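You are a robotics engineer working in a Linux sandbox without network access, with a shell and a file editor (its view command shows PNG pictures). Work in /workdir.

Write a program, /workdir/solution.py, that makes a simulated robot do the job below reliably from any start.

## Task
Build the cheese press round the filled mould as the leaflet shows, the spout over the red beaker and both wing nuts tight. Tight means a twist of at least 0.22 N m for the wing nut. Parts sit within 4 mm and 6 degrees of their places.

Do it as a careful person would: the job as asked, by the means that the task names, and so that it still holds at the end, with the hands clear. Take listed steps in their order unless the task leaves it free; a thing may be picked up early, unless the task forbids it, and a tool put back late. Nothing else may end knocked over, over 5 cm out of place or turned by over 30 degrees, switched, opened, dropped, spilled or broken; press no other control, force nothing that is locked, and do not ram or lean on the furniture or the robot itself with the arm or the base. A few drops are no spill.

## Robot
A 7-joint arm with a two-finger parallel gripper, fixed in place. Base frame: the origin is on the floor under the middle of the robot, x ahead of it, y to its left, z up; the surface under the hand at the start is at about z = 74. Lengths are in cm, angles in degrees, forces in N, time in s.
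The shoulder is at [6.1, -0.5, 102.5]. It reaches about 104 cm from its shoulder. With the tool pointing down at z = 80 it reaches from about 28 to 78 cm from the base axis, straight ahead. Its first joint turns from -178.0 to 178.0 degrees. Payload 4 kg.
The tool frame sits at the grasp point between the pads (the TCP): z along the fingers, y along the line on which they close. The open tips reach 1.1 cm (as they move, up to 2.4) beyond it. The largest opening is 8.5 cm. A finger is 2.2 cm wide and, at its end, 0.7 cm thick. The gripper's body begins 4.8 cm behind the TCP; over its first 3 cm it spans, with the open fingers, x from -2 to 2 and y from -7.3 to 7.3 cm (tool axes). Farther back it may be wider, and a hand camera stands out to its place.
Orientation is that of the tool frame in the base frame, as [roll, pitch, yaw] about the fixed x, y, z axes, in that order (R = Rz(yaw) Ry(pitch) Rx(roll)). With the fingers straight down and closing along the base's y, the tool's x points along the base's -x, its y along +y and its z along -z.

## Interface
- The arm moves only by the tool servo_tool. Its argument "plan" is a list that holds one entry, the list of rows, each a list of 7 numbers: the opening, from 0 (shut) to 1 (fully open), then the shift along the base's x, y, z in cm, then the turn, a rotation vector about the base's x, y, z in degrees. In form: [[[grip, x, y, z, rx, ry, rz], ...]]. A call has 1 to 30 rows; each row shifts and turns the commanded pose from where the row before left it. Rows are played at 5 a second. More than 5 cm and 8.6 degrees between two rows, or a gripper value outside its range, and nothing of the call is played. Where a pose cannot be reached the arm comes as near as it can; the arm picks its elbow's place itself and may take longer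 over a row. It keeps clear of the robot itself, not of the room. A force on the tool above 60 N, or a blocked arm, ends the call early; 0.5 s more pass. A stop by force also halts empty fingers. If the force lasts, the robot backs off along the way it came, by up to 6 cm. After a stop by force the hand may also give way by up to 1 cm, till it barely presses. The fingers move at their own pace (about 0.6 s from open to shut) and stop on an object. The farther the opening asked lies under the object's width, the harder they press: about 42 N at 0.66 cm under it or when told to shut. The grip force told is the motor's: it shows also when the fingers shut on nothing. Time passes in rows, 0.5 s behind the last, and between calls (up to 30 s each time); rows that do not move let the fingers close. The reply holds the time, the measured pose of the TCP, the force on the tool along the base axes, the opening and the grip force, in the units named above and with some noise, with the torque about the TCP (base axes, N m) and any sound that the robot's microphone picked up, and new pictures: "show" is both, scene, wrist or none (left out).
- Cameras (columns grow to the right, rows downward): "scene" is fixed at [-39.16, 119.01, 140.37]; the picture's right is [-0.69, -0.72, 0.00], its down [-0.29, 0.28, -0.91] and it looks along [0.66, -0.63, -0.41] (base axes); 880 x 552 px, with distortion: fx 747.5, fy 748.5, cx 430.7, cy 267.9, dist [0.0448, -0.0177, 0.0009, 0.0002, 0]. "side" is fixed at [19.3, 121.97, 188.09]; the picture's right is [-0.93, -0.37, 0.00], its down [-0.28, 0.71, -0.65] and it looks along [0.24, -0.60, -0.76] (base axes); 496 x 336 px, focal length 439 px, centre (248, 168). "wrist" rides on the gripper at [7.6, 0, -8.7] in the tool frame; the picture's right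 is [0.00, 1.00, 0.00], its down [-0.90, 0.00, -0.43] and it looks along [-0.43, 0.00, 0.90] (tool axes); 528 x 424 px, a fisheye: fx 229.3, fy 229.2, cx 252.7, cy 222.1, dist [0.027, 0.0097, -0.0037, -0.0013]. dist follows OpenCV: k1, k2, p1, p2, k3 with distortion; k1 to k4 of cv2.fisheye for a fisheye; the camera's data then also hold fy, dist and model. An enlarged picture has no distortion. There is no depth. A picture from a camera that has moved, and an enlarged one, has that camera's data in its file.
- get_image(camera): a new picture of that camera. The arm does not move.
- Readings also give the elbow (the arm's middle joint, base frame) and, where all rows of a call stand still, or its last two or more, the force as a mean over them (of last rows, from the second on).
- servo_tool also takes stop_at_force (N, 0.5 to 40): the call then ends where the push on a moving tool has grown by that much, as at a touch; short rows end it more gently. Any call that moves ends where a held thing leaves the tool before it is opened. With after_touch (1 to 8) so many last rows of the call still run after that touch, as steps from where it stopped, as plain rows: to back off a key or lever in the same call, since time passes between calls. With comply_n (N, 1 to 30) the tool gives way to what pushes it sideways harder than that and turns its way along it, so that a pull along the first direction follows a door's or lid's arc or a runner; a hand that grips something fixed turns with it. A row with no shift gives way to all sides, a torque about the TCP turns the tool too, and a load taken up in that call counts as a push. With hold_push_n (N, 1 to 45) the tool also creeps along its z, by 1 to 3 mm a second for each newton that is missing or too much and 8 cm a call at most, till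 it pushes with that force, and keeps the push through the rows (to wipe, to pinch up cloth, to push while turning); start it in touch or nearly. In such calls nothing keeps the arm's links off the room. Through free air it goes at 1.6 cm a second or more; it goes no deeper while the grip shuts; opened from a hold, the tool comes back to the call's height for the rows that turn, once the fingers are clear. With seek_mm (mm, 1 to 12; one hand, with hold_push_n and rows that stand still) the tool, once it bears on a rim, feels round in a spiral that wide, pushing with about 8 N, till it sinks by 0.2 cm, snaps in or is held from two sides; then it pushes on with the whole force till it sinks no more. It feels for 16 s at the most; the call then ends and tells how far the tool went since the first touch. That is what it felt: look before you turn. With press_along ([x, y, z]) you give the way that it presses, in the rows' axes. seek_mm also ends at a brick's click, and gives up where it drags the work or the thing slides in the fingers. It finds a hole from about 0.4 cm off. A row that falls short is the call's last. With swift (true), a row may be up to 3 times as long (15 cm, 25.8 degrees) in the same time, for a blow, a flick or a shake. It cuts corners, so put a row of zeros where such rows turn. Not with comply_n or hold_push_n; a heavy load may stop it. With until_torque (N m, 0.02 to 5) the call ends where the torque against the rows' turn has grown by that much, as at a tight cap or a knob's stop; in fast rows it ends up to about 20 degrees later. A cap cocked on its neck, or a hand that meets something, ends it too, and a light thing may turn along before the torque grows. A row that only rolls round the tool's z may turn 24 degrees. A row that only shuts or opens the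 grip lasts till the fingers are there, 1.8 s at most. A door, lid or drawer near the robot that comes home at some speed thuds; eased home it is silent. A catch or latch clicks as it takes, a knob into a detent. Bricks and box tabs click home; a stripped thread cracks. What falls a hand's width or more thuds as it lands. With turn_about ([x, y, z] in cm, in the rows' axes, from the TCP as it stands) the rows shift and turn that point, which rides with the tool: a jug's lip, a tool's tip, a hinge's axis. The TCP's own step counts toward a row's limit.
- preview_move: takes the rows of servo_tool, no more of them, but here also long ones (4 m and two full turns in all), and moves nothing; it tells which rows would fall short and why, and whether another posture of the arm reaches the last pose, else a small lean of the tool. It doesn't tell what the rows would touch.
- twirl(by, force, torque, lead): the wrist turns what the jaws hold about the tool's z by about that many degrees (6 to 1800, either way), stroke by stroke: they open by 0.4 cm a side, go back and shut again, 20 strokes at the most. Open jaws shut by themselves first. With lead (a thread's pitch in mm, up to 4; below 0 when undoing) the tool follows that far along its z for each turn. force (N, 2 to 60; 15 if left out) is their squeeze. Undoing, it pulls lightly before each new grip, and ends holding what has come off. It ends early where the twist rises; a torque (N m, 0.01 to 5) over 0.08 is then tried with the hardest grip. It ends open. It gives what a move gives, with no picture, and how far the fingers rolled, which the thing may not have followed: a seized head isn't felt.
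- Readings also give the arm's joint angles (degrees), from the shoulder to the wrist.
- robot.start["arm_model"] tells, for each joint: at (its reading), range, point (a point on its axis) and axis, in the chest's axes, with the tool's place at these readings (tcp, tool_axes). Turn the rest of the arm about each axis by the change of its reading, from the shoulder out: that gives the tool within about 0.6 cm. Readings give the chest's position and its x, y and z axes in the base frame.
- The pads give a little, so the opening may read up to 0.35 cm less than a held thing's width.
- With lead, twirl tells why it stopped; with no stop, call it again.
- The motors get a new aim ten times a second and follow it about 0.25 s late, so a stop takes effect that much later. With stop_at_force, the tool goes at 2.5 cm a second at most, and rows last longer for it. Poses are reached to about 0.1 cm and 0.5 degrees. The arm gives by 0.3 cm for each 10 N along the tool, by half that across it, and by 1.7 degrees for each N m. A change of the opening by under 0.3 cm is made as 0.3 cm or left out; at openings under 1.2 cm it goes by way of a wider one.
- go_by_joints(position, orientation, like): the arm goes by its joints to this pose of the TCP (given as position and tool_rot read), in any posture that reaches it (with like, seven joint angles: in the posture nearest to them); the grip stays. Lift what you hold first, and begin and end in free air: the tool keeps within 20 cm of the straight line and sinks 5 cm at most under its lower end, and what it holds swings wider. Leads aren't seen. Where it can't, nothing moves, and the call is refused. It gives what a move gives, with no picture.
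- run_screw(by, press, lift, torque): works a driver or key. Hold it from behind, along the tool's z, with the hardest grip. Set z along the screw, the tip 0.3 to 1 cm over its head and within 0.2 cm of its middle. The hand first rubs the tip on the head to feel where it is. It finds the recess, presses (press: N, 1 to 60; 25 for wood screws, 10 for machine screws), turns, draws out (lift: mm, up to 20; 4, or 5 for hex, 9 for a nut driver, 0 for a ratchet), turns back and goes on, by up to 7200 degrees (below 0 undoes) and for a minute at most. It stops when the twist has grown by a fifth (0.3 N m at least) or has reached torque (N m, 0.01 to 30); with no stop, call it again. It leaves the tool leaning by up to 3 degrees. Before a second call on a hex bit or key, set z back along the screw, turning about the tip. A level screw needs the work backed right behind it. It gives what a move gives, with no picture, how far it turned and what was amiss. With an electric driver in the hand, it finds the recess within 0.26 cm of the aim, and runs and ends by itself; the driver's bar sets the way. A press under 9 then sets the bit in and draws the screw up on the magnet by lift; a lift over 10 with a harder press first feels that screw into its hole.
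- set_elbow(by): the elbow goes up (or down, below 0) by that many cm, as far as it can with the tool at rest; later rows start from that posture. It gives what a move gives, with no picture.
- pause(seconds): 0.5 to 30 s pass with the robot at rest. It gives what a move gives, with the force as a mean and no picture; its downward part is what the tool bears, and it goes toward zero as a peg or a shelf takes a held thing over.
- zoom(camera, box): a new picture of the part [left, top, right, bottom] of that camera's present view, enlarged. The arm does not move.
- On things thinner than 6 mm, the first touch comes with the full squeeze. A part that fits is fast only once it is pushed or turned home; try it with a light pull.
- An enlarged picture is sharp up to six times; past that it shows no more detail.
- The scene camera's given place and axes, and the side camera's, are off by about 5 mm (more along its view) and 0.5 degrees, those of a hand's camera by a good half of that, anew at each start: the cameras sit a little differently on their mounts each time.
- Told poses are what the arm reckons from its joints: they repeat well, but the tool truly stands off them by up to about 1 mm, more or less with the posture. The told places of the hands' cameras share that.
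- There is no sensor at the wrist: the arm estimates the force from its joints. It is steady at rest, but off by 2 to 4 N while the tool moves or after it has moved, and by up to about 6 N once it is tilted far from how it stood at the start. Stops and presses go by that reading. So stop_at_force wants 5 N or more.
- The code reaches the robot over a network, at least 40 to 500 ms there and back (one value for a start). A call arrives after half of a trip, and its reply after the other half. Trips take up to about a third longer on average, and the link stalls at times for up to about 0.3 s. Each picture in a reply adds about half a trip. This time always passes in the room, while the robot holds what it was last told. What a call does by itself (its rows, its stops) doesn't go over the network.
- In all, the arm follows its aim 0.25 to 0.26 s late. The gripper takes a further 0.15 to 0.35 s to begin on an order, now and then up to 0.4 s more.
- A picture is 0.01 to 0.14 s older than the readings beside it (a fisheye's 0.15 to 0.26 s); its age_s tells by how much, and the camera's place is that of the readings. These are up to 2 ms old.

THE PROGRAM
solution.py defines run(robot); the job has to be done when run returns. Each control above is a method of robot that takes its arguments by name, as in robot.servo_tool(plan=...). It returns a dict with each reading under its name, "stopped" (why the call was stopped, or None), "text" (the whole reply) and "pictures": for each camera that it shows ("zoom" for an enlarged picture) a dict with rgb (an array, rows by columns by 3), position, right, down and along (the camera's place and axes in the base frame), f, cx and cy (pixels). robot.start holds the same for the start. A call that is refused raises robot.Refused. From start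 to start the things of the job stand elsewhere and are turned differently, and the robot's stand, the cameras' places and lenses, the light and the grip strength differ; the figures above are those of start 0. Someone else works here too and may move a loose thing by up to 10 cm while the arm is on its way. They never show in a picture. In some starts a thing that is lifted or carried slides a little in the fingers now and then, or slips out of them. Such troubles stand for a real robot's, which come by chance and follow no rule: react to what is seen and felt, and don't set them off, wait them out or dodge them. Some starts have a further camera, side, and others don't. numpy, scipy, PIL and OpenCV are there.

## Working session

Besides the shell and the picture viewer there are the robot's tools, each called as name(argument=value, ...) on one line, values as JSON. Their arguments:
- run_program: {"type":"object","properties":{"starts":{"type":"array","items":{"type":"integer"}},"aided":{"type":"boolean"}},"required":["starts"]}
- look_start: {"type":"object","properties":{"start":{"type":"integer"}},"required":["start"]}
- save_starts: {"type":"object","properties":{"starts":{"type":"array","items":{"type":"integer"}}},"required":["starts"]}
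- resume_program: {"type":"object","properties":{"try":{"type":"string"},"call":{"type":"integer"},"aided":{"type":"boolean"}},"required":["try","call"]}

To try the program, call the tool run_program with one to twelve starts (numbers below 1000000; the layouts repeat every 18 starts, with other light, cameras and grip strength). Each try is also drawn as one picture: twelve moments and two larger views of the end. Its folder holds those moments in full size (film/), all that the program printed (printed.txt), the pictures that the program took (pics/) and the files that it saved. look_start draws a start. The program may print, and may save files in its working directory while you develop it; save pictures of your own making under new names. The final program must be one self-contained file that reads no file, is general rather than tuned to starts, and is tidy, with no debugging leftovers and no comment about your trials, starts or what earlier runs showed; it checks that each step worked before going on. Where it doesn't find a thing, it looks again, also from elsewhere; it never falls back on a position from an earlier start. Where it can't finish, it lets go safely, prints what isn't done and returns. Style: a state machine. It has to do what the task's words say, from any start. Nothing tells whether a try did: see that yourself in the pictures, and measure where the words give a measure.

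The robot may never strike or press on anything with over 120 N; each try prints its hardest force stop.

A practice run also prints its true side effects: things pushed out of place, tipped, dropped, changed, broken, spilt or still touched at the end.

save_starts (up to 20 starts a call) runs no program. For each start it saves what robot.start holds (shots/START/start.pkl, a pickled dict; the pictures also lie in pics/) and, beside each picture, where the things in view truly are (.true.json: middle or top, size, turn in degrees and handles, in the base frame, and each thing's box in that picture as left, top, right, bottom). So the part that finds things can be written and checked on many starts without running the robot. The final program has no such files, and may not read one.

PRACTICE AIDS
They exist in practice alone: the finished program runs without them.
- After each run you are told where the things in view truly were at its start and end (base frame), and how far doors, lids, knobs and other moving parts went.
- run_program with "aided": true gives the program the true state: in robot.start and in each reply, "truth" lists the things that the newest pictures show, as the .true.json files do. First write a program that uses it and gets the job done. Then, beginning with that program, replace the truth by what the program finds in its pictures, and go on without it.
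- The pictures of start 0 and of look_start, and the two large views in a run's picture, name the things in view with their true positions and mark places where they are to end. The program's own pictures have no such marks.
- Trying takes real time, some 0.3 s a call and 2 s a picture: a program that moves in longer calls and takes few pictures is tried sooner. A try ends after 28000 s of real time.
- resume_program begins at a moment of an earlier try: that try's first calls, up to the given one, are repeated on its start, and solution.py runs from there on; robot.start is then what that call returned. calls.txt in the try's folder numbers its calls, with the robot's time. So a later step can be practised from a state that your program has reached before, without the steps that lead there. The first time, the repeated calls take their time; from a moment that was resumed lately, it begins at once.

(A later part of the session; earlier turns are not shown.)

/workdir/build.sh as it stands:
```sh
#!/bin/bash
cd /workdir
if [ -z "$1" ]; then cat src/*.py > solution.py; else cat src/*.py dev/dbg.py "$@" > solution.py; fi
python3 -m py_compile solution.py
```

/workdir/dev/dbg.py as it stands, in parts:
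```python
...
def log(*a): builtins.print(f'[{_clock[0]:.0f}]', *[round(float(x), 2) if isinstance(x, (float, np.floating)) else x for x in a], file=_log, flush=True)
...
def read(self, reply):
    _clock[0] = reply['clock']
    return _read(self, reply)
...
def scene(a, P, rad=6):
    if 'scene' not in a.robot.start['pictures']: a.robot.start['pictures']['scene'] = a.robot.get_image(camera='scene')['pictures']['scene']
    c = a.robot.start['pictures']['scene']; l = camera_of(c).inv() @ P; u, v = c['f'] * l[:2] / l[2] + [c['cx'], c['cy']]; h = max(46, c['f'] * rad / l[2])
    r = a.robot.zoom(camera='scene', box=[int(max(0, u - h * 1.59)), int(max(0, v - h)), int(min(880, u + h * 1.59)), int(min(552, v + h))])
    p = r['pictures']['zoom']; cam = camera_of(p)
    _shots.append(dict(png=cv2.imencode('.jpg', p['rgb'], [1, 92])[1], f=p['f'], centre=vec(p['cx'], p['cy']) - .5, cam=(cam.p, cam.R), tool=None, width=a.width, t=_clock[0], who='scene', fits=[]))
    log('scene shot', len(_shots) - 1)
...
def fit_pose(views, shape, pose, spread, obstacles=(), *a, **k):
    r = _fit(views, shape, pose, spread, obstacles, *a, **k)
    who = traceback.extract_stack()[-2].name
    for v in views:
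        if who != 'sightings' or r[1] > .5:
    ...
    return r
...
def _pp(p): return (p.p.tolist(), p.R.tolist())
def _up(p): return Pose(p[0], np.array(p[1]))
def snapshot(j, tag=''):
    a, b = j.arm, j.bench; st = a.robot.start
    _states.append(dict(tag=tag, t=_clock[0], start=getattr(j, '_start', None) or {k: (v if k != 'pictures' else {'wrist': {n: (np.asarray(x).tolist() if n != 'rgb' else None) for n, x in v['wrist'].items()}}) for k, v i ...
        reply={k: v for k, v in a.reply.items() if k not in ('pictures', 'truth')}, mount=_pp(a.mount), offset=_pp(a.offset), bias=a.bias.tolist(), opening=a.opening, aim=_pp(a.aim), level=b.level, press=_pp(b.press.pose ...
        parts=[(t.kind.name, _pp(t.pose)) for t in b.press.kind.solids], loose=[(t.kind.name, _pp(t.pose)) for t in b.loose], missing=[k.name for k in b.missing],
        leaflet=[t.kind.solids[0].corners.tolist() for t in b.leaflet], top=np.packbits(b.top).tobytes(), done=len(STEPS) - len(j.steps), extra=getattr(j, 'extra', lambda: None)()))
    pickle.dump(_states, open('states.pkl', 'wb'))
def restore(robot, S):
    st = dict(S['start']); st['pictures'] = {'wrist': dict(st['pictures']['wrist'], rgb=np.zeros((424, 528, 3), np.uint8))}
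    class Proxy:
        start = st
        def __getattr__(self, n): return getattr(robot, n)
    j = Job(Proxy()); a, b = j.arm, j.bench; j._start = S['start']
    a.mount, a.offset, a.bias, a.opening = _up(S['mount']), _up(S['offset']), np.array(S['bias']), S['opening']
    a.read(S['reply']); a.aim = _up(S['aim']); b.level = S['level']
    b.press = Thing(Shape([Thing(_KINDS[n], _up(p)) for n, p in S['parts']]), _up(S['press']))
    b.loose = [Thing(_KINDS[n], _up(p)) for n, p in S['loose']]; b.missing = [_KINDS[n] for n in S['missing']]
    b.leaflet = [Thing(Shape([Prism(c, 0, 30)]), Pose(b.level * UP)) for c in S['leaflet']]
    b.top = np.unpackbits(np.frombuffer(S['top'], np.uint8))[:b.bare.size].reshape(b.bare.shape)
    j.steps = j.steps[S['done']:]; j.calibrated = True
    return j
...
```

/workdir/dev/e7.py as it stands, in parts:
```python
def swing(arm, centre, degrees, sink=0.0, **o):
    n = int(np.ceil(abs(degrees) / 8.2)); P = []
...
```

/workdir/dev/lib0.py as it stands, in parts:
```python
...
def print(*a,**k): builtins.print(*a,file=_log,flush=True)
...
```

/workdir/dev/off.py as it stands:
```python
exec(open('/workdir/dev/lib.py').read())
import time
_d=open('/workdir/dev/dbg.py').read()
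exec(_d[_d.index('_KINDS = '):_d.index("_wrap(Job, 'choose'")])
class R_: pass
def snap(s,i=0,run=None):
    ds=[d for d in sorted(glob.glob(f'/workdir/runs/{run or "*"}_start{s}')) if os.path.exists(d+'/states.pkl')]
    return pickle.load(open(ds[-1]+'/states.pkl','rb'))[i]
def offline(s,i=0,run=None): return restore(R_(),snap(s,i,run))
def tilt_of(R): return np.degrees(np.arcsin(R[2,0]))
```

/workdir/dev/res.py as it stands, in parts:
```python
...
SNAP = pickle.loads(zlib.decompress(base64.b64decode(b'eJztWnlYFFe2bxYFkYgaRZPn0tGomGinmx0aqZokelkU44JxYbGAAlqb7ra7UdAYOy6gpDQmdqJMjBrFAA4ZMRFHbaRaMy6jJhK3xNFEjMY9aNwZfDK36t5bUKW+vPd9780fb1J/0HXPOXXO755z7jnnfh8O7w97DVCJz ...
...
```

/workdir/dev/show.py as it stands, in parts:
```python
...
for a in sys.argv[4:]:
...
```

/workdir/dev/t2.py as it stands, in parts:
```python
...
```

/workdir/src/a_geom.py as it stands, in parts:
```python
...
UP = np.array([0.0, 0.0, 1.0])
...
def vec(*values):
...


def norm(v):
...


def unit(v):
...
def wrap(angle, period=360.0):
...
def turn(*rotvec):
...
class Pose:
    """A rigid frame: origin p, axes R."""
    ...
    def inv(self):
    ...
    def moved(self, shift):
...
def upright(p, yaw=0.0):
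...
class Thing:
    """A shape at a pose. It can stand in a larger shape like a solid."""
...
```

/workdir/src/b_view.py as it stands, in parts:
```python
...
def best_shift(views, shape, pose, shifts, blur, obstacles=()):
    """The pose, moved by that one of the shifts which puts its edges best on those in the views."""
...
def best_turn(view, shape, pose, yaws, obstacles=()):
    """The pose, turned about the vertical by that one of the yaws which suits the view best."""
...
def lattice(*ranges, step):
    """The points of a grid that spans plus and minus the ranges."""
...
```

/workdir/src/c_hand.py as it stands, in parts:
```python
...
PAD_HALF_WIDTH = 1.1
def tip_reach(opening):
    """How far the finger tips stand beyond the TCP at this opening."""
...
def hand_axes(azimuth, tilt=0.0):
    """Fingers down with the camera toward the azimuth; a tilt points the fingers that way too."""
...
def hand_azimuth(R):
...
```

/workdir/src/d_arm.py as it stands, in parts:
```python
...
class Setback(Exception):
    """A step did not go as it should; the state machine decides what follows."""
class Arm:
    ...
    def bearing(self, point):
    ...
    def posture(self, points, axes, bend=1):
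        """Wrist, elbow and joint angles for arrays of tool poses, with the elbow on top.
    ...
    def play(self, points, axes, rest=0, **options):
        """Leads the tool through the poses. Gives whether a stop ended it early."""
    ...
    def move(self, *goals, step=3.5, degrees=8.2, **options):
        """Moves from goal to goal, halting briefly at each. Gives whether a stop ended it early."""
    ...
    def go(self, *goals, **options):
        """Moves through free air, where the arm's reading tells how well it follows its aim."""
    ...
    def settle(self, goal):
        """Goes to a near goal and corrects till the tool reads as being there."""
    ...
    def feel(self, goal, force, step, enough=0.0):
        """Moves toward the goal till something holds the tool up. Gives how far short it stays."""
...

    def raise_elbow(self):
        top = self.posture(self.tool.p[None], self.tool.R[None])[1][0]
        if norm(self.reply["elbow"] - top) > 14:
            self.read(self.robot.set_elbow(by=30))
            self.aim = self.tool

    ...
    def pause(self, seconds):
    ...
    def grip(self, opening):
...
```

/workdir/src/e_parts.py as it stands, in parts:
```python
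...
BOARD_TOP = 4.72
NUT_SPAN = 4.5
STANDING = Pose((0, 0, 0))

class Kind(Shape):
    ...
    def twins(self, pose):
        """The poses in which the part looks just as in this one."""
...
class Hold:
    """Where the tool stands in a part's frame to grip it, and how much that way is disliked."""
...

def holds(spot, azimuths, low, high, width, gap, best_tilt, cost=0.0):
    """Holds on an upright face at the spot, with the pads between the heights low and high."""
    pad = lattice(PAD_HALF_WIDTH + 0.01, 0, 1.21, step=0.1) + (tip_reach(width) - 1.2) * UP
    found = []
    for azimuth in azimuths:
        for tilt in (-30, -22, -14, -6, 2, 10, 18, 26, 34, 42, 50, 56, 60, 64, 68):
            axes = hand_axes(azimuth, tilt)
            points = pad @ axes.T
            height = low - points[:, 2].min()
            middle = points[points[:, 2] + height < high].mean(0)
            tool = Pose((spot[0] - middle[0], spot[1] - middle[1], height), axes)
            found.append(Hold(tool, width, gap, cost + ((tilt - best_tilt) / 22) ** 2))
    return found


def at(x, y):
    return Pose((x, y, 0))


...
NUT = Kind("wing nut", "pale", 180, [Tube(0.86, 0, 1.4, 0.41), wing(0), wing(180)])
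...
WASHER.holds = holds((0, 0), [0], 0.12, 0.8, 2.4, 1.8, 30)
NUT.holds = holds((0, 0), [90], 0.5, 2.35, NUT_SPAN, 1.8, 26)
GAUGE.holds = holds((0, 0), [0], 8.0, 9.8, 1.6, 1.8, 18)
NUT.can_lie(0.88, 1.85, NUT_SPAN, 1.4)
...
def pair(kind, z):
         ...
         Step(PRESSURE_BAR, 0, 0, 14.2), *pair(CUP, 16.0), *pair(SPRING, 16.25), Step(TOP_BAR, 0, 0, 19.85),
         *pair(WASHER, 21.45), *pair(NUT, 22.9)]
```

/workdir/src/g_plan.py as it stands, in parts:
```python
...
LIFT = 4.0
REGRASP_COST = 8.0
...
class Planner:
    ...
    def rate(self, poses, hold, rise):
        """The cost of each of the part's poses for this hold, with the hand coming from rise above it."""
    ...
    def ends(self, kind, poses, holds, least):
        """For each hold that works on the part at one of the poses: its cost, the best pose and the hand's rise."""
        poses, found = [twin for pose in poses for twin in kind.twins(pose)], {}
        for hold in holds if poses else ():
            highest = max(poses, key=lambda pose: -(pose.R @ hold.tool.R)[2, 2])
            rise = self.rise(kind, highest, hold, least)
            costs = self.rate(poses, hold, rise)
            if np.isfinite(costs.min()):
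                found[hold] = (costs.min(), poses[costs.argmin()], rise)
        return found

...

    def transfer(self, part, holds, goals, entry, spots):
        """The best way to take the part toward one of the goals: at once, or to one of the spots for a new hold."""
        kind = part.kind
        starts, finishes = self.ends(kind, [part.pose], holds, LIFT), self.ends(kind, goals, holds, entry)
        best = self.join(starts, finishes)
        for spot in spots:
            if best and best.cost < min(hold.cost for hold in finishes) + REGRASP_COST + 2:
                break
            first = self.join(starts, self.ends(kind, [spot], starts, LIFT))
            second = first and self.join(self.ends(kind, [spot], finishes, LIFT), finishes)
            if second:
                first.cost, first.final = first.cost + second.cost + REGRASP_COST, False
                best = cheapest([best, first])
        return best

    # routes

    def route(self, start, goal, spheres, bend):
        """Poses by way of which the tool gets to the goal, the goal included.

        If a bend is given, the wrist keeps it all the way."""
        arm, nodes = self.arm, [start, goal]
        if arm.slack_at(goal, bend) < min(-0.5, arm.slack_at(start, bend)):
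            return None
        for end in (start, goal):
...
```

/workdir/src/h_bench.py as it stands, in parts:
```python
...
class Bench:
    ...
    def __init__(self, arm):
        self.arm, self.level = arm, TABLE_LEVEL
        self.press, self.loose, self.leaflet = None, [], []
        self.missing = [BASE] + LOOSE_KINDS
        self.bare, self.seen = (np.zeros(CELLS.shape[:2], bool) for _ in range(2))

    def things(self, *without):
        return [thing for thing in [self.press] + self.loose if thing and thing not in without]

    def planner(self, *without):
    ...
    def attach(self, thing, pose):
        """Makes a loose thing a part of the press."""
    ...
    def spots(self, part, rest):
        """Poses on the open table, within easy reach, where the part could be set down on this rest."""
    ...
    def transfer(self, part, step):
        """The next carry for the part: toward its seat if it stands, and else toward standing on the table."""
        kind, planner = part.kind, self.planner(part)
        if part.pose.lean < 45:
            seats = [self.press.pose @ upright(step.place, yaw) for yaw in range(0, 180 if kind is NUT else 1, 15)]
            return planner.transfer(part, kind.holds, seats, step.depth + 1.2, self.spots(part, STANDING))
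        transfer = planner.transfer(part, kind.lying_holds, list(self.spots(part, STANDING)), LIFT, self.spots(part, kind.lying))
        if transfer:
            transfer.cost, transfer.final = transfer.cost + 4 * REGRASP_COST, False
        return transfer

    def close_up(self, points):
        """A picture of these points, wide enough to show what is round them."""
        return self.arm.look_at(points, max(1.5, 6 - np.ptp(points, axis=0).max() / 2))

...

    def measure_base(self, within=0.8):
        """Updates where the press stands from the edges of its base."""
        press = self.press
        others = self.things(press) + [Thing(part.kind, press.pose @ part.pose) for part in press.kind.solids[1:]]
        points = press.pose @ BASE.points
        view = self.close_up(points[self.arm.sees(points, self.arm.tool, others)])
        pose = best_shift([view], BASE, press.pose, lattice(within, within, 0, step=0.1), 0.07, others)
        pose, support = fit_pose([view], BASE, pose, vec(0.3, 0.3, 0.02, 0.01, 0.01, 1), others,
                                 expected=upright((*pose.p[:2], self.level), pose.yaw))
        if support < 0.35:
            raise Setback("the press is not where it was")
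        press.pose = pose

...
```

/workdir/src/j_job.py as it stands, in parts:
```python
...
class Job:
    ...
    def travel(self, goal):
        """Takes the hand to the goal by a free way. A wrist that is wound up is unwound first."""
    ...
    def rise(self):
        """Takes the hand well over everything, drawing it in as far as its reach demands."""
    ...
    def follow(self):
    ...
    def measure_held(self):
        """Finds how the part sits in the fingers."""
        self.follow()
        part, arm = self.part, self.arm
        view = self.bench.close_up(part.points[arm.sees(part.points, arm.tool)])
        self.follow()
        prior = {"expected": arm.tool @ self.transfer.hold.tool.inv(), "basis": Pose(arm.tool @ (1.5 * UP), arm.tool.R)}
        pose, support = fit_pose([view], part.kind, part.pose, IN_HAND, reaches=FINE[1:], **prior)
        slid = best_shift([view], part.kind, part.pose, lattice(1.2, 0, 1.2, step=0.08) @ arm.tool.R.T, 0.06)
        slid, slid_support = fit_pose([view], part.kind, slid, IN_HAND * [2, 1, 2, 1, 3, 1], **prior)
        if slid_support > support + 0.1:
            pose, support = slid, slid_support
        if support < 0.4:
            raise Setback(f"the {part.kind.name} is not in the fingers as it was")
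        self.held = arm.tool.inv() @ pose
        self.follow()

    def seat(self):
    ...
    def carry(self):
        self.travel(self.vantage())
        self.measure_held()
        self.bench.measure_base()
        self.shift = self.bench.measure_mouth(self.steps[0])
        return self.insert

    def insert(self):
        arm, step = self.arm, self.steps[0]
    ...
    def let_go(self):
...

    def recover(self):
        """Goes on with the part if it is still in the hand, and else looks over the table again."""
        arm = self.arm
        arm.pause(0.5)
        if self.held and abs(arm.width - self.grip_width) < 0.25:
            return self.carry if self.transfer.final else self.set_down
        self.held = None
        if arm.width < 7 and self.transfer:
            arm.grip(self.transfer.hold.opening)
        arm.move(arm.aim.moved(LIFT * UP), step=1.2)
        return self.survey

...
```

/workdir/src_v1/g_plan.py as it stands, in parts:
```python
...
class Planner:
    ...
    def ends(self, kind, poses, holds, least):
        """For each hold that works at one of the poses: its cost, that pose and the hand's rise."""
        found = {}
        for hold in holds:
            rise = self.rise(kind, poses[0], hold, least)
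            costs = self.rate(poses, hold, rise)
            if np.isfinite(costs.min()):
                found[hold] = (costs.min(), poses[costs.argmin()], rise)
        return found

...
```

View /workdir/v/a.png

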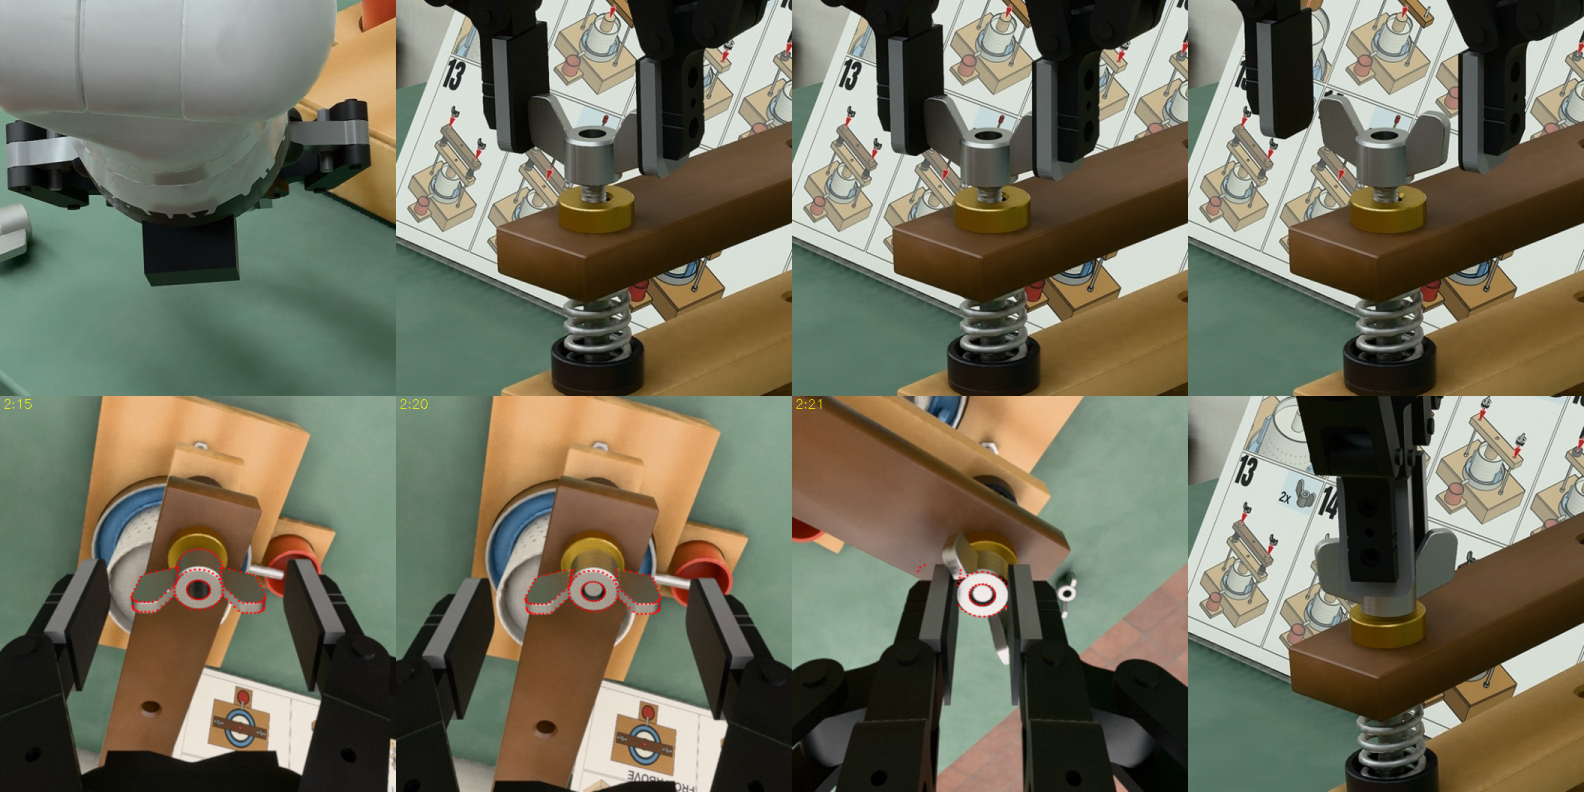

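```bash
cd /workdir
python3 - <<'E'
p='src/e_parts.py'; s=open(p).read()
a=s.index("def holds("); b=s.index("def at(x, y)")
s=s[:a]+'''def hold_at(spot, azimuth, tilt, low, high, width, gap, cost=0.0):
    """A hold on an upright face at the spot, with the pads between the heights low and high."""
    axes = hand_axes(azimuth, tilt)
    points = (lattice(PAD_HALF_WIDTH + 0.01, 0, 1.21, step=0.1) + (tip_reach(width) - 1.2) * UP) @ axes.T
    height = low - points[:, 2].min()
    middle = points[points[:, 2] + height < high].mean(0)
    return Hold(Pose((spot[0] - middle[0], spot[1] - middle[1], height), axes), width, gap, cost)


def holds(spot, azimuths, low, high, width, gap, best_tilt, cost=0.0):
    return [hold_at(spot, azimuth, tilt, low, high, width, gap, cost + ((tilt - best_tilt) / 22) ** 2)
            for azimuth in azimuths for tilt in (-30, -22, -14, -6, 2, 10, 18, 26, 34, 42, 50, 56, 60, 64, 68)]


class Stroke:
    """How the hand turns a wing nut: from the azimuth first, clockwise through the span, at this tilt.

    Half turns are all made by the wing tips, quarter turns by the tips and the boss in turn."""

    def __init__(self, first, span, tilt):
        self.first, self.span = first, span
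        self.tips = hold_at((0, 0), 90, tilt, 0.5, NUT.height, NUT_SPAN, 2.2)
        self.boss = hold_at((0, 0), 0, tilt, 0.3, 1.4, 1.72, 5.0)

    def next(self, nut):
        """The hold for the next stroke, the tool's pose for it, and how far the stroke can turn the nut."""
        behind = (self.first + STROKE_MARGIN - nut.yaw - 90) % self.span
        azimuth = self.first + STROKE_MARGIN - behind
        hold = self.tips if abs(wrap(azimuth - nut.yaw, 180)) > 45 else self.boss
        tool = upright(nut.p, azimuth - hand_azimuth(hold.tool.R)) @ hold.tool
        return hold, tool, self.span + STROKE_MARGIN - behind


'''+s[b:]
s=s.replace("NUT_SPAN = 4.5\n","NUT_SPAN, PITCH = 4.5, 0.125\nSTROKE_MARGIN = 12\n")
s=s.replace("NUT.holds = holds((0, 0), [90], 0.5, 2.35, NUT_SPAN, 1.8, 26)\n","")
s=s.replace("*pair(NUT, 22.9)]","*pair(NUT, 22.9)]")
open(p,'w').write(s)

p='src/g_plan.py'; s=open(p).read()
s=s.replace('''        poses, found = [twin for pose in poses for twin in kind.twins(pose)], {}
''','''        found = {}
''')
s=s.replace('''self.ends(kind, [part.pose], holds, LIFT)''','''self.ends(kind, kind.twins(part.pose), holds, LIFT)''')
s=s.replace("self.ends(kind, [spot], ","self.ends(kind, kind.twins(spot), ")
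s=s.replace('''    # routes
''','''    def stroke(self, place):
        """The best way to turn a nut that stands at this place, from there to well down the rod."""
        options = []
        for span in (180, 90):
            for tilt in (0, 8, 16, 22, 28, 34, 42):
                for middle in (0, -15, 15, -30, 30, -45, 45):
                    stroke = Stroke(self.arm.bearing(place) + middle + (span - STROKE_MARGIN) / 2, span, tilt)
                    poses = [upright(place - depth * UP, yaw) for depth in (0, 1)
                             for yaw in np.linspace(-span, STROKE_MARGIN, 9) + stroke.first - 90]
                    cost = self.rate(poses, stroke.tips, 2).max() + tilt / 20 + (span < 180) * 3
                    options.append((cost, stroke))
        cost, stroke = min(options, key=lambda option: option[0])
        return stroke if np.isfinite(cost) else None

    # routes
''')
open(p,'w').write(s)

p='src/h_bench.py'; s=open(p).read()
a=s.index("        if part.pose.lean < 45:"); b=s.index("    def close_up(")
s=s[:a]+'''        if part.pose.lean > 45:
            goals = [twin for spot in self.spots(part, STANDING) for twin in kind.twins(spot)]
            transfer = planner.transfer(part, kind.lying_holds, goals, LIFT, self.spots(part, kind.lying))
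            if transfer:
                transfer.cost, transfer.final = transfer.cost + 4 * REGRASP_COST, False
            return transfer
        seat = self.press.pose @ Pose(step.place)
        holds, goals = kind.holds, kind.twins(seat)
        if kind is NUT:
            stroke = self.stroke(seat.p)
            holds, goals = [stroke.tips], [upright(seat.p, stroke.first - 90)]
        return planner.transfer(part, holds, goals, step.depth + 1.2, self.spots(part, STANDING))

    def stroke(self, place, *without):
        stroke = self.planner(*without).stroke(place)
        if not stroke:
            raise Setback("the hand cannot turn a nut on this rod")
        return stroke

'''+s[b:]
s=s.replace("self.press, self.loose, self.leaflet = None, [], []","self.press, self.loose, self.nuts, self.leaflet = None, [], [], []")
s=s.replace("[self.press] + self.loose if thing","[self.press] + self.loose + self.nuts if thing")
s=s.replace('''    def measure_base(''','''    def measure_nut(self, nut, turns):
        """Finds a nut on its rod, turned by one of these angles from where it was. Gives the support."""
        view, others = self.close_up(nut.points), self.things(nut)
        pose = best_turn(view, NUT, nut.pose, turns, others)
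        pose = best_shift([view], NUT, pose, lattice(0.3, 0.3, 0, step=0.04), 0.05, others)
        pose, support = fit_pose([view], NUT, pose, vec(0.1, 0.1, 0.1, 1.5, 1.5, 8), others,
                                 expected=upright(pose.p, pose.yaw))
        nut.pose = pose
        return support

    def measure_base(''')
open(p,'w').write(s)

p='src/d_arm.py'; s=open(p).read()
s=s.replace('''    def raise_elbow(self):''','''    def swing(self, centre, degrees, sink, **options):
        """Turns the tool about the vertical through the centre while it sinks. Gives whether a stop ended it early."""
        t = np.linspace(0, 1, 2 + int(abs(degrees) / 8.3))[:, None]
        turns = Rotation.from_rotvec(t * degrees * UP, degrees=True).as_matrix()
        return self.play(centre + turns @ (self.aim.p - centre) - t * sink * UP, turns @ self.aim.R, **options)

    def raise_elbow(self):''')
open(p,'w').write(s)

p='dev/dbg.py'; s=open(p).read()
s=s.replace("missing=[k.name for k in b.missing],","missing=[k.name for k in b.missing], nuts=[_pp(t.pose) for t in b.nuts],")
s=s.replace("    j.steps = j.steps[S['done']:]","    b.nuts = [Thing(NUT, _up(p)) for p in S.get('nuts', [])]\n    j.steps = j.steps[S['done']:]")
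open(p,'w').write(s)
E
cat > dev/t8.py <<'E'
exec(open('/workdir/dev/off.py').read())
for s in range(12):
    j=offline(s); b=j.bench; out=[]; t0=time.time()
    for st in j.steps[:-2]: b.attach([t for t in b.loose if t.kind is st.kind][0],b.press.pose@Pose(st.place))
    for st in j.steps[-2:]:
        p=b.press.pose@st.place; k=b.planner().stroke(p)
        out.append(f'r{norm((p-j.arm.shoulder)[:2]):.0f} '+(f'{k.span} tilt {tilt_of(k.tips.tool.R):.0f} first {k.first-j.arm.bearing(p):.0f}' if k else 'NONE'))
    print(s,out,round(time.time()-t0,1))
E
python3 dev/t8.py
```

```text
0 ['r68 90 tilt 16 first 39', 'r60 180 tilt 0 first 84'] 0.9
1 ['r70 90 tilt 22 first 39', 'r65 180 tilt 0 first 84'] 0.9
2 ['r75 90 tilt 34 first 39', 'r55 180 tilt 0 first 84'] 0.9
3 ['r73 90 tilt 28 first 39', 'r65 180 tilt 0 first 84'] 0.8
4 ['r66 180 tilt 0 first 84', 'r59 180 tilt 0 first 84'] 1.0
5 ['r72 90 tilt 28 first 39', 'r53 180 tilt 0 first 84'] 0.9
6 ['r70 90 tilt 16 first 39', 'r63 180 tilt 0 first 84'] 0.9
7 ['r68 90 tilt 16 first 39', 'r61 180 tilt 0 first 84'] 1.0
8 ['r58 180 tilt 0 first 84', 'r48 180 tilt 0 first 84'] 1.1
9 ['r71 90 tilt 22 first 39', 'r67 90 tilt 16 first 39'] 0.8
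10 ['r65 180 tilt 0 first 84', 'r60 180 tilt 0 first 84'] 1.0
11 ['r73 90 tilt 28 first 39', 'r67 90 tilt 8 first 39'] 0.8
```

```bash
cd /workdir; python3 - <<'E'
p='src/j_job.py'; s=open(p).read()
s=s.replace('''        return self.insert

''','''        return self.start_nut if self.part.kind is NUT else self.insert

''')
s=s.replace('''    def recover(self):''','''    def start_nut(self):
        """Sets a wing nut on the tip of its rod and gives it a first turn."""
        arm, bench, nut = self.arm, self.bench, self.part
        seat = self.seat().moved(self.shift)
        goal, span = seat @ self.held.inv(), bench.stroke(seat.p, nut).span
        self.travel(goal.moved(1.4 * UP))
        arm.settle(goal.moved(0.5 * UP))
        short = arm.feel(goal.moved(-0.4 * UP), 5, 0.06, enough=0.6)
        if not 0 < short < 0.8:
            arm.move(goal.moved(1.4 * UP), step=0.5)
            raise Setback("the wing nut does not meet the tip of its rod")
        arm.swing(seat.p, -span, PITCH * span / 360 + 0.02, rest=1)
        nut.pose = upright(seat.p, seat.yaw - span)
        self.let_go()
        bench.loose.remove(nut)
        bench.nuts.append(nut)
        bench.measure_nut(nut, range(-20, 21, 4))
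        self.steps.pop(0)
        self.setbacks = []
        return self.choose

    def recover(self):''')
open(p,'w').write(s)
E
cat > dev/e8.py <<'E'
def tz(a): return float(a.torque @ a.tool.R[:, 2])
def reads(a, n=3):
    out = [tz(a)]
    for _ in range(n - 1): a.pause(.5); out.append(tz(a))
    return np.array(out)
def bout(j, nut, turns):
    a, b = j.arm, j.bench
    stroke = b.stroke(nut.pose.p, nut); hold, tool, angle = stroke.next(nut.pose); j.part = nut
    a.grip(hold.opening); j.travel(tool.moved(3.5 * UP)); b.measure_nut(nut, range(-20, 21, 4))
    hold, tool, angle = stroke.next(nut.pose); a.go(tool, step=1.2); done = 0; worst = 0
    while done < 360 * turns - 20:
        y0 = nut.pose.yaw; sup = b.measure_nut(nut, range(-12, 41, 4)); slip = wrap(nut.pose.yaw - y0)
        hold, tool, angle = stroke.next(nut.pose)
        a.go(tool, step=1.2); a.grip(hold.width - 1); w = a.width; t0 = tz(a); F0 = a.force
        stopped = a.swing(nut.pose.p, -angle, PITCH * angle / 360, rest=3, until_torque=0.7)
        why = a.reply['stopped']; F1 = a.force; T1 = a.torque; t1 = reads(a, 2); r1 = a.tool
        a.grip(hold.opening); t2 = reads(a, 2); F2 = a.force
        log('S', 'tips' if hold is stroke.tips else 'boss', b.press.pose.inv() @ nut.pose.p, f'lean {nut.pose.lean:.1f} sup {sup:.2f} slip {slip:.0f} ang {angle:.0f} w {w} t0 {t0:.2f}', t1, t2, f'TW {t1.mean()-t2.mean():.2f}', 'dF', (F1 - F2).round(1), 'dT', T1 - a.torque, why or '')
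        worst = abs(t1.mean() - t2.mean())
        nut.pose = upright(nut.pose.p - PITCH * angle / 360 * UP, nut.pose.yaw - angle); done += angle
        hold, tool, angle = stroke.next(nut.pose); a.go(tool, degrees=14, swift=True)
        if stopped: worst = 9; break
    a.go(a.aim.moved(3.5 * UP), step=1.2)
    return worst
def _run(robot):
    j = restore(robot, SNAP); a, b = j.arm, j.bench
    st = j.choose
    while st: st = st()
    scene(a, b.press.pose.p + 19 * UP, 13)
    for k, turns in enumerate((5, 2, 2, 2, 2, 2, 2, 2)):
        W = []
        for nut in b.nuts: log('BOUT', k); W.append(bout(j, nut, turns))
        scene(a, b.press.pose.p + 19 * UP, 13); snapshot(j, f'bout{k}')
        if max(W) > .5: break
E
./build.sh dev/res.py dev/e8.py
```

```text
(no output)
```

resume_program(try="014_start2", call=373)

```text
start 2: the program ran to its end; ended at 639 s after 33 calls; force stops 0; side effects: none; picture: runs/017_start2/film.png
truly, at the start (base frame, cm): cheese press base middle [68.6, 19.6, 85.6], turned -173.0 degrees; whey beaker middle [67.9, 67.8, 75.8], turned 55.0 degrees; whey pan middle [72.5, 50.1, 75.1], turned -64.0 degrees; draining plate middle [48.8, 64.2, 76.1], turned -135.0 degrees; filled cheese mould middle [49.9, 43.3, 77.3], turned -32.0 degrees; cheese follower middle [88.3, -12.4, 75.8], turned 0.0 degrees; pusher block middle [48.1, 6.9, 75.7], turned 90.0 degrees; pressure bar middle [59.8, 0.4, 74.9], turned 0.0 degrees; top bar middle [59.0, -5.5, 74.8], turned -1.0 degrees; gauge rod middle [58.5, -17.8, 79.4], turned -93.0 degrees; spring cup middle [72.8, -29.2, 74.6], turned 165.0 degrees; press spring middle [41.1, -5.0, 75.8], turned -86.0 degrees; thick washer middle [57.5, -11.6, 74.4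], turned -42.0 degrees; spring cup middle [77.2, -12.7, 74.6], turned 158.0 degrees; press spring middle [48.3, -13.3, 75.8], turned -48.0 degrees; thick washer middle [50.2, -21.3, 74.4], turned 138.0 degrees
truly, at the end (base frame, cm): cheese press base middle [68.6, 19.6, 85.6], turned -173.0 degrees; whey beaker middle [67.6, 27.9, 76.7], turned -60.0 degrees; whey pan middle [68.8, 17.6, 79.4], turned -172.0 degrees; draining plate middle [69.0, 15.9, 80.8], turned -173.0 degrees; filled cheese mould middle [68.9, 15.9, 82.7], turned -55.0 degrees; cheese follower middle [69.0, 15.9, 85.4], turned 51.0 degrees; pusher block middle [68.9, 15.9, 86.5], turned 10.0 degrees; pressure bar middle [69.1, 15.9, 89.1], turned 7.0 degrees; top bar middle [69.2, 15.9, 94.7], turned 6.0 degrees; gauge rod middle [58.5, -17.8, 79.4], turned -93.0 degrees; spring cup middle [79.0, 17.0, 90.6], turned 176.0 degrees; press spring middle [59.2, 14.7, 92.1], turned 34.0 degrees; thick washer middle [79.0, 17.0, 95.9], turned 32.0 degrees; spring cup middle [59.2, 14.7, 90.6], turned -163.0 degrees; press spring middle [78.9, 17.1, 92.1], turned 54.0 degrees; thick washer middle [59.2, 14.7, 95.9], turned 116.0 degrees
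```

```bash
cd /workdir; grep -av "  q " runs/017_start2/log.txt | cut -c1-200 | tail -22
```

```text
[627]   fit measure_held wing nut #4 sup 0.84 [47.31 16.82 78.59] yaw -34.46 lean 91.6
[627]     held d [-0.05 -0.01  0.13] [0.02 0.99 0.02]
[627]      loose route 1
[631]   fit measure_held wing nut #5 sup 0.75 [44.06 21.04 77.97] yaw -60.10 lean 0.4
[631]   fit measure_held wing nut #5 sup 0.74 [44.05 21.03 77.97] yaw -60.10 lean 0.3
[631]     held d [0.01 0.01 0.08] [ 0.06  0.54 -0.08]
[636]   feel short 0.32 off mm [ 0.17 -0.07  3.18] F [-0.9  1.5  1.6]
[639] SETBACK found no way to carry the wing nut
[639] Traceback (most recent call last):
  File "solution.py", line 1711, in run
    try: _run(robot)
         ~~~~^^^^^^^
  File "solution.py", line 1745, in _run
    while st: st = st()
                   ~~^^
  File "solution.py", line 1657, in g
    r = f(self, *a, **k)
  File "solution.py", line 1495, in choose
    raise Setback(f"found no way to carry the {step.kind.name}")
<run_path>.Setback: found no way to carry the wing nut

[639] cpu 2.84
```

```bash
cd /workdir; cat > dev/t8.py <<'E'
exec(open('/workdir/dev/off.py').read())
j=offline(2,-1,'017'); b=j.bench; st=j.steps[0]
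for part in b.loose:
  if part.kind is NUT:
    p=b.press.pose@st.place; k=b.stroke(p); P=b.planner(part); g=upright(p,k.first-90)
    print(part.pose.p,part.pose.yaw,P.rise(NUT,g,k.tips,1.4),[P.rate([g],k.tips,r) for r in (2,3,4)],P.ends(NUT,NUT.twins(part.pose),[k.tips],4))
    print(j.arm.posture(*[np.array([getattr(t@k.tips.tool,a) for t in NUT.twins(part.pose)]) for a in 'pR'])[2], P.rate(NUT.twins(part.pose),k.tips,4))
E
python3 dev/t8.py
```

```text
[44.   21.   73.93] -60.00000000000002 2.5779529610137133 [array([0.26]), array([0.26]), array([0.26])] {}
[[  28.16   41.77    0.    142.86 -178.35   38.62 -179.76]
 [  29.24   61.67    0.     67.65    0.43   84.67 -179.41]] [inf inf]
[ 44.   -23.    73.93] -120.00000000000001 2.5779529610137133 [array([0.26]), array([0.26]), array([0.26])] {}
[[ -31.98   41.63    0.    141.03 -178.15   36.65 -179.85]
 [ -30.84   62.84    0.     64.72    0.47   86.44 -179.33]] [inf inf]
```

```bash
cd /workdir; python3 - <<'E'
p='src/g_plan.py'; s=open(p).read()
s=s.replace('''    def transfer(self, part, holds, goals, entry, spots):
        """The best way to take the part toward one of the goals: at once, or to one of the spots for a new hold."""
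        kind = part.kind
        starts, finishes = self.ends(kind, kind.twins(part.pose), holds, LIFT), self.ends(kind, goals, holds, entry)
''','''    def transfer(self, part, holds, finishes, spots):
        """The best way to take the part toward one of the finishes: at once, or to one of the spots for a new hold."""
        kind = part.kind
        starts = self.ends(kind, kind.twins(part.pose), dict.fromkeys([*holds, *finishes]), LIFT)
''')
s=s.replace("for spot in spots:\n            if best and","for spot in spots if finishes else ():\n            if best and")
open(p,'w').write(s)
p='src/h_bench.py'; s=open(p).read()
a=s.index("        if part.pose.lean > 45:"); b=s.index("    def stroke(")
s=s[:a]+'''        seat = self.press.pose @ Pose(step.place)
        holds, goals = kind.holds, kind.twins(seat)
        if kind is NUT:
            stroke = self.stroke(seat.p)
            holds, goals = [stroke.tips], [upright(seat.p, stroke.first - 90)]
        finishes = planner.ends(kind, goals, holds, step.depth + 1.2)
        if part.pose.lean < 45:
            return planner.transfer(part, kind.holds, finishes, self.spots(part, STANDING))
        spots = [kind.twins(spot) for spot in self.spots(part, STANDING)]
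        handy = [twins for twins in spots if planner.ends(kind, twins, finishes, LIFT)]
        options = (planner.transfer(part, kind.lying_holds, planner.ends(kind, sum(some, []), kind.lying_holds, LIFT),
                                    self.spots(part, kind.lying)) for some in (handy, spots))
        transfer = next(filter(None, options), None)
        if transfer:
            transfer.cost, transfer.final = transfer.cost + 4 * REGRASP_COST, False
        return transfer

'''+s[b:]
open(p,'w').write(s)
p='src/e_parts.py'; s=open(p).read()
s=s.replace("GAUGE.holds =","NUT.holds = holds((0, 0), [90], 0.5, NUT.height, NUT_SPAN, 1.8, 10)\nGAUGE.holds =")
open(p,'w').write(s)
E
export OMP_NUM_THREADS=1; (ONLY="wing nut" python3 dev/t2.py 0 1 3 5 6 > /tmp/a.txt 2>&1 &  ONLY="wing nut" python3 dev/t2.py  7 8 9 10 11 > /tmp/b.txt 2>&1; wait); cat /tmp/a.txt /tmp/b.txt | sed 's/wint //g'; ./build.sh dev/res.py dev/e8.py
```

```text
0 9s 4/50>-40 VIA | 2/16 | 13/2>2 VIA | 4/50>-40 VIA | 0/0
1 4s 5/50>-40 VIA | 3/22 | 5/-30>60 VIA | 2/0
3 8s 6/-30>60 VIA | 1/28 | 13/10>10 VIA | 4/50>-40 VIA | 1/0
5 4s 4/50>-40 VIA | 5/28 | 5/50>-40 VIA | 0/0
6 4s 5/50>-40 VIA | 2/16 | 5/-30>60 VIA | 1/0
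7 7s 3/16 | 13/-6>-6 VIA | 4/50>-40 VIA | 0/0
8 9s 5/50>-40 VIA | 1/0 | 15/2>2 VIA | 4/50>-40 VIA | 1/0
9 4s 5/50>-40 VIA | 2/22 | 6/-30>60 VIA | 1/16
10 4s 5/50>-40 VIA | 1/0 | 6/-30>60 VIA | 1/0
11 8s 5/-30>60 VIA | 1/28 | 13/2>2 VIA | 4/50>-40 VIA | 1/8
```

resume_program(try="014_start2", call=373)

```text
start 2: the program ran to its end; ended at 646 s after 37 calls; force stops 0; side effects: cp nut1 is still touched; picture: runs/018_start2/film.png
truly, at the start (base frame, cm): cheese press base middle [68.6, 19.6, 85.6], turned -173.0 degrees; whey beaker middle [67.9, 67.8, 75.8], turned 55.0 degrees; whey pan middle [72.5, 50.1, 75.1], turned -64.0 degrees; draining plate middle [48.8, 64.2, 76.1], turned -135.0 degrees; filled cheese mould middle [49.9, 43.3, 77.3], turned -32.0 degrees; cheese follower middle [88.3, -12.4, 75.8], turned 0.0 degrees; pusher block middle [48.1, 6.9, 75.7], turned 90.0 degrees; pressure bar middle [59.8, 0.4, 74.9], turned 0.0 degrees; top bar middle [59.0, -5.5, 74.8], turned -1.0 degrees; gauge rod middle [58.5, -17.8, 79.4], turned -93.0 degrees; spring cup middle [72.8, -29.2, 74.6], turned 165.0 degrees; press spring middle [41.1, -5.0, 75.8], turned -86.0 degrees; thick washer middle [57.5, -11.6, 74.4], turned -42.0 degrees; spring cup middle [77.2, -12.7, 74.6], turned 158.0 degrees; press spring middle [48.3, -13.3, 75.8], turned -48.0 degrees; thick washer middle [50.2, -21.3, 74.4], turned 138.0 degrees
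truly, at the end (base frame, cm): cheese press base middle [68.7, 19.6, 85.6], turned -173.0 degrees; whey beaker middle [67.7, 27.9, 76.7], turned -60.0 degrees; whey pan middle [68.8, 17.5, 79.4], turned -172.0 degrees; draining plate middle [69.0, 15.9, 80.8], turned -173.0 degrees; filled cheese mould middle [69.0, 15.9, 82.7], turned -55.0 degrees; cheese follower middle [69.0, 15.9, 85.4], turned 51.0 degrees; pusher block middle [69.0, 15.9, 86.5], turned 10.0 degrees; pressure bar middle [69.1, 15.9, 89.1], turned 7.0 degrees; top bar middle [69.2, 15.8, 94.7], turned 6.0 degrees; gauge rod middle [58.5, -17.8, 79.4], turned -93.0 degrees; spring cup middle [79.0, 17.0, 90.6], turned 176.0 degrees; press spring middle [59.2, 14.7, 92.1], turned 34.0 degrees; thick washer middle [79.1, 17.0, 95.9], turned 32.0 degrees; spring cup middle [59.2, 14.7, 90.6], turned -163.0 degrees; press spring middle [79.0, 17.0, 92.1], turned 54.0 degrees; thick washer middle [59.2, 14.6, 95.9], turned 116.0 degrees
```

```bash
cd /workdir; grep -av "  q " runs/018_start2/log.txt | cut -c1-220 | tail -24
```

```text
[624]   grip 3.5 4.47 29.1
[626]   fit measure_held wing nut #4 sup 0.75 [ 44.04 -23.1   77.82] yaw -149.84 lean 0.5
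[626]   fit measure_held wing nut #4 sup 0.84 [ 44.03 -23.11  77.37] yaw -149.79 lean 0.3
[626]     held d [-0.01 -0.    0.04] [ 0.07 -1.01 -0.08]
[626]      loose route 2
[634]   fit measure_held wing nut #5 sup 0.86 [77.69 15.38 98.69] yaw -38.18 lean 0.2
[634]   fit measure_held wing nut #5 sup 0.84 [77.69 15.37 98.73] yaw -38.23 lean 0.2
[634]     held d [ 0.27  0.01 -0.3 ] [ 0.07 -1.11 -0.07]
[634]   fit measure_base base #6 sup 0.89 [68.97 15.79 73.93] yaw -173.17 lean 0.0
[634]   fit measure_mouth mouth #7 sup 0.81 [ 0.06 -0.01  0.  ] yaw -0.00 lean 0.0
[645]   feel short 0.89 off mm [ 0.27 -0.17  8.94] F [-0.8  0.8  0.7]
[646] SETBACK the wing nut does not meet the tip of its rod
[646] Traceback (most recent call last):
  File "solution.py", line 1716, in run
    try: _run(robot)
         ~~~~^^^^^^^
  File "solution.py", line 1750, in _run
    while st: st = st()
                   ~~^^
  File "solution.py", line 1587, in start_nut
    raise Setback("the wing nut does not meet the tip of its rod")
<run_path>.Setback: the wing nut does not meet the tip of its rod

[646] cpu 6.28
```

```bash
cd /workdir; python3 dev/show.py 18 3 1.3 2:4,5,7
```

```text
(no output)
```

View /workdir/v/a.png

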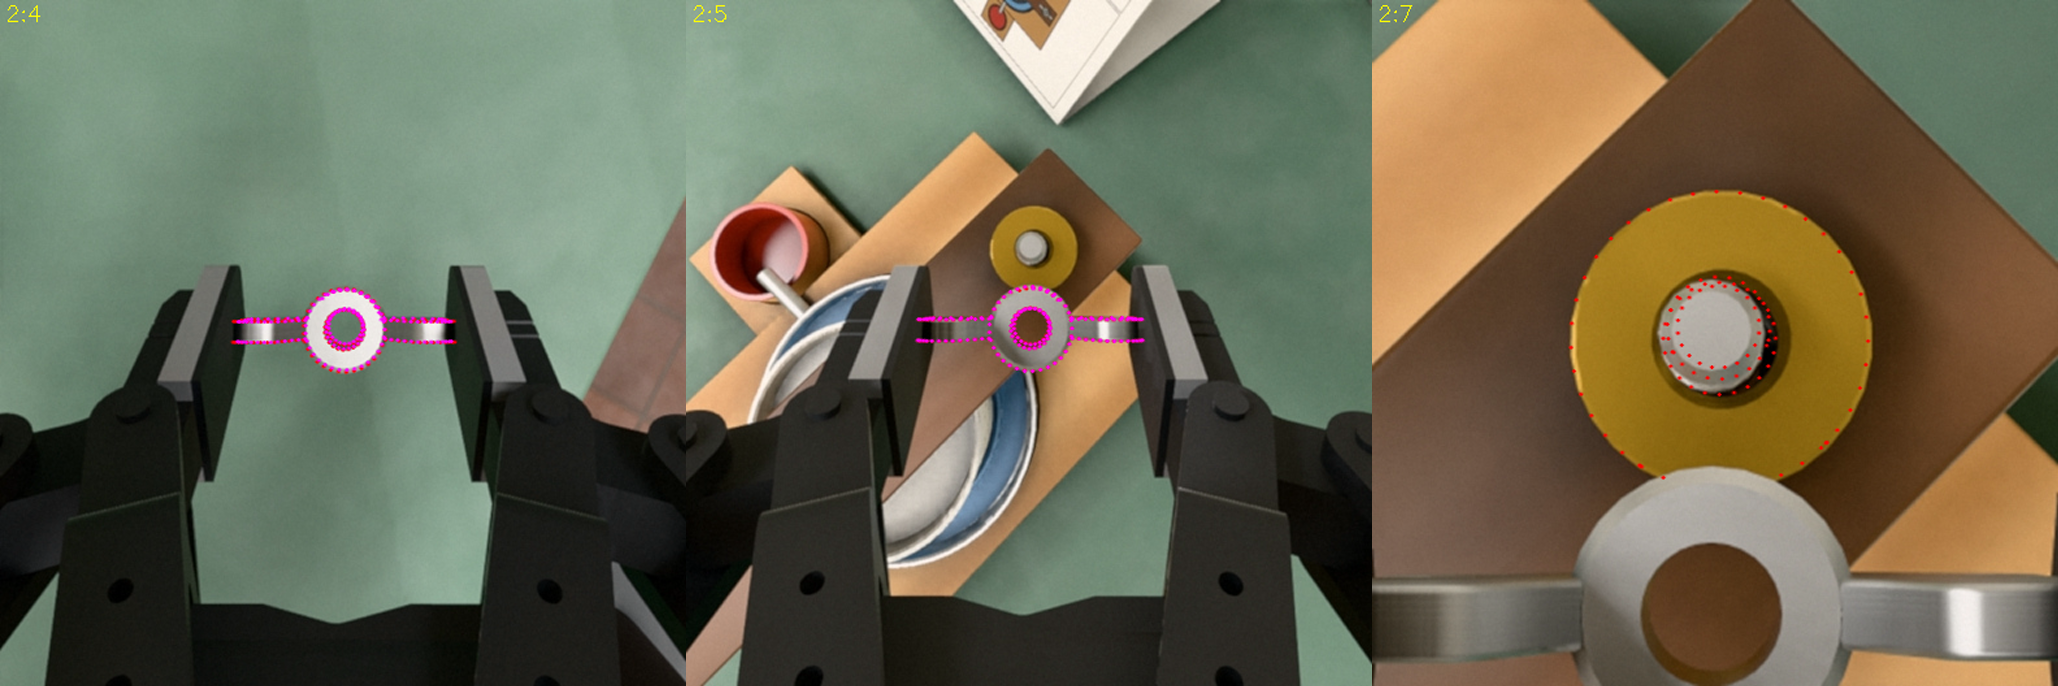

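```bash
cd /workdir; python3 - <<'E'
p='src/j_job.py'; s=open(p).read()
s=s.replace('''        self.held = arm.tool.inv() @ pose
        self.follow()
''','''        self.held = self.likely(arm.tool.inv() @ pose)
        self.follow()

    def likely(self, found):
        """Tempers a pose in the hand along the line of sight, where a picture of a small part tells little."""
        kind, gripped = self.part.kind, self.transfer.hold.tool.inv()
        middle = np.clip(gripped.inv() @ (1.5 * UP), *kind.bounds)
        slide, sight = found @ middle - gripped @ middle, unit(found @ middle - self.arm.mount.p)
        doubt, spread = 0.3 / kind.solids[0].girth, 0.08 + 1.5 * norm(np.cross(slide, sight))
        return found.moved(-(slide @ sight) * sight * doubt ** 2 / (doubt ** 2 + spread ** 2))
''')
s=s.replace("0.3 / kind.solids[0].girth","0.6 / np.ptp(kind.points[:, 1])")
s=s.replace('''        short = arm.feel(goal.moved(-0.4 * UP), 5, 0.06, enough=0.6)
        if not 0 < short < 0.8:''','''        short = arm.feel(goal.moved(-0.6 * UP), 5, 0.06, enough=0.8)
        if not 0 < short < 1.05:''')
open(p,'w').write(s)
E
./build.sh dev/res.py dev/e8.py
```

```text
(no output)
```

resume_program(try="014_start2", call=373)

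```text
start 2: the program ran to its end; ended at 1906 s after 746 calls; force stops 0; side effects: none; picture: runs/019_start2/film.png
truly, at the start (base frame, cm): cheese press base middle [68.6, 19.6, 85.6], turned -173.0 degrees; whey beaker middle [67.9, 67.8, 75.8], turned 55.0 degrees; whey pan middle [72.5, 50.1, 75.1], turned -64.0 degrees; draining plate middle [48.8, 64.2, 76.1], turned -135.0 degrees; filled cheese mould middle [49.9, 43.3, 77.3], turned -32.0 degrees; cheese follower middle [88.3, -12.4, 75.8], turned 0.0 degrees; pusher block middle [48.1, 6.9, 75.7], turned 90.0 degrees; pressure bar middle [59.8, 0.4, 74.9], turned 0.0 degrees; top bar middle [59.0, -5.5, 74.8], turned -1.0 degrees; gauge rod middle [58.5, -17.8, 79.4], turned -93.0 degrees; spring cup middle [72.8, -29.2, 74.6], turned 165.0 degrees; press spring middle [41.1, -5.0, 75.8], turned -86.0 degrees; thick washer middle [57.5, -11.6, 74.4], turned -42.0 degrees; spring cup middle [77.2, -12.7, 74.6], turned 158.0 degrees; press spring middle [48.3, -13.3, 75.8], turned -48.0 degrees; thick washer middle [50.2, -21.3, 74.4], turned 138.0 degrees
truly, at the end (base frame, cm): cheese press base middle [68.9, 19.5, 85.6], turned -173.0 degrees; whey beaker middle [67.9, 27.8, 76.7], turned -60.0 degrees; whey pan middle [69.1, 17.4, 79.4], turned -171.0 degrees; draining plate middle [69.3, 15.8, 80.8], turned -173.0 degrees; filled cheese mould middle [69.3, 15.8, 82.6], turned -55.0 degrees; cheese follower middle [69.3, 15.8, 85.3], turned 51.0 degrees; pusher block middle [69.3, 15.8, 86.4], turned 10.0 degrees; pressure bar middle [69.4, 15.8, 89.1], turned 7.0 degrees; top bar middle [69.4, 15.8, 94.6], turned 6.0 degrees; gauge rod middle [58.5, -17.8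, 79.4], turned -93.0 degrees; spring cup middle [79.3, 16.9, 90.8], turned 175.0 degrees; press spring middle [59.4, 14.6, 91.8], turned 34.0 degrees; thick washer middle [79.2, 16.9, 96.0], turned 32.0 degrees; spring cup middle [59.5, 14.6, 90.3], turned -163.0 degrees; press spring middle [79.2, 16.9, 92.3], turned 54.0 degrees; thick washer middle [59.4, 14.6, 95.6], turned 115.0 degrees
```

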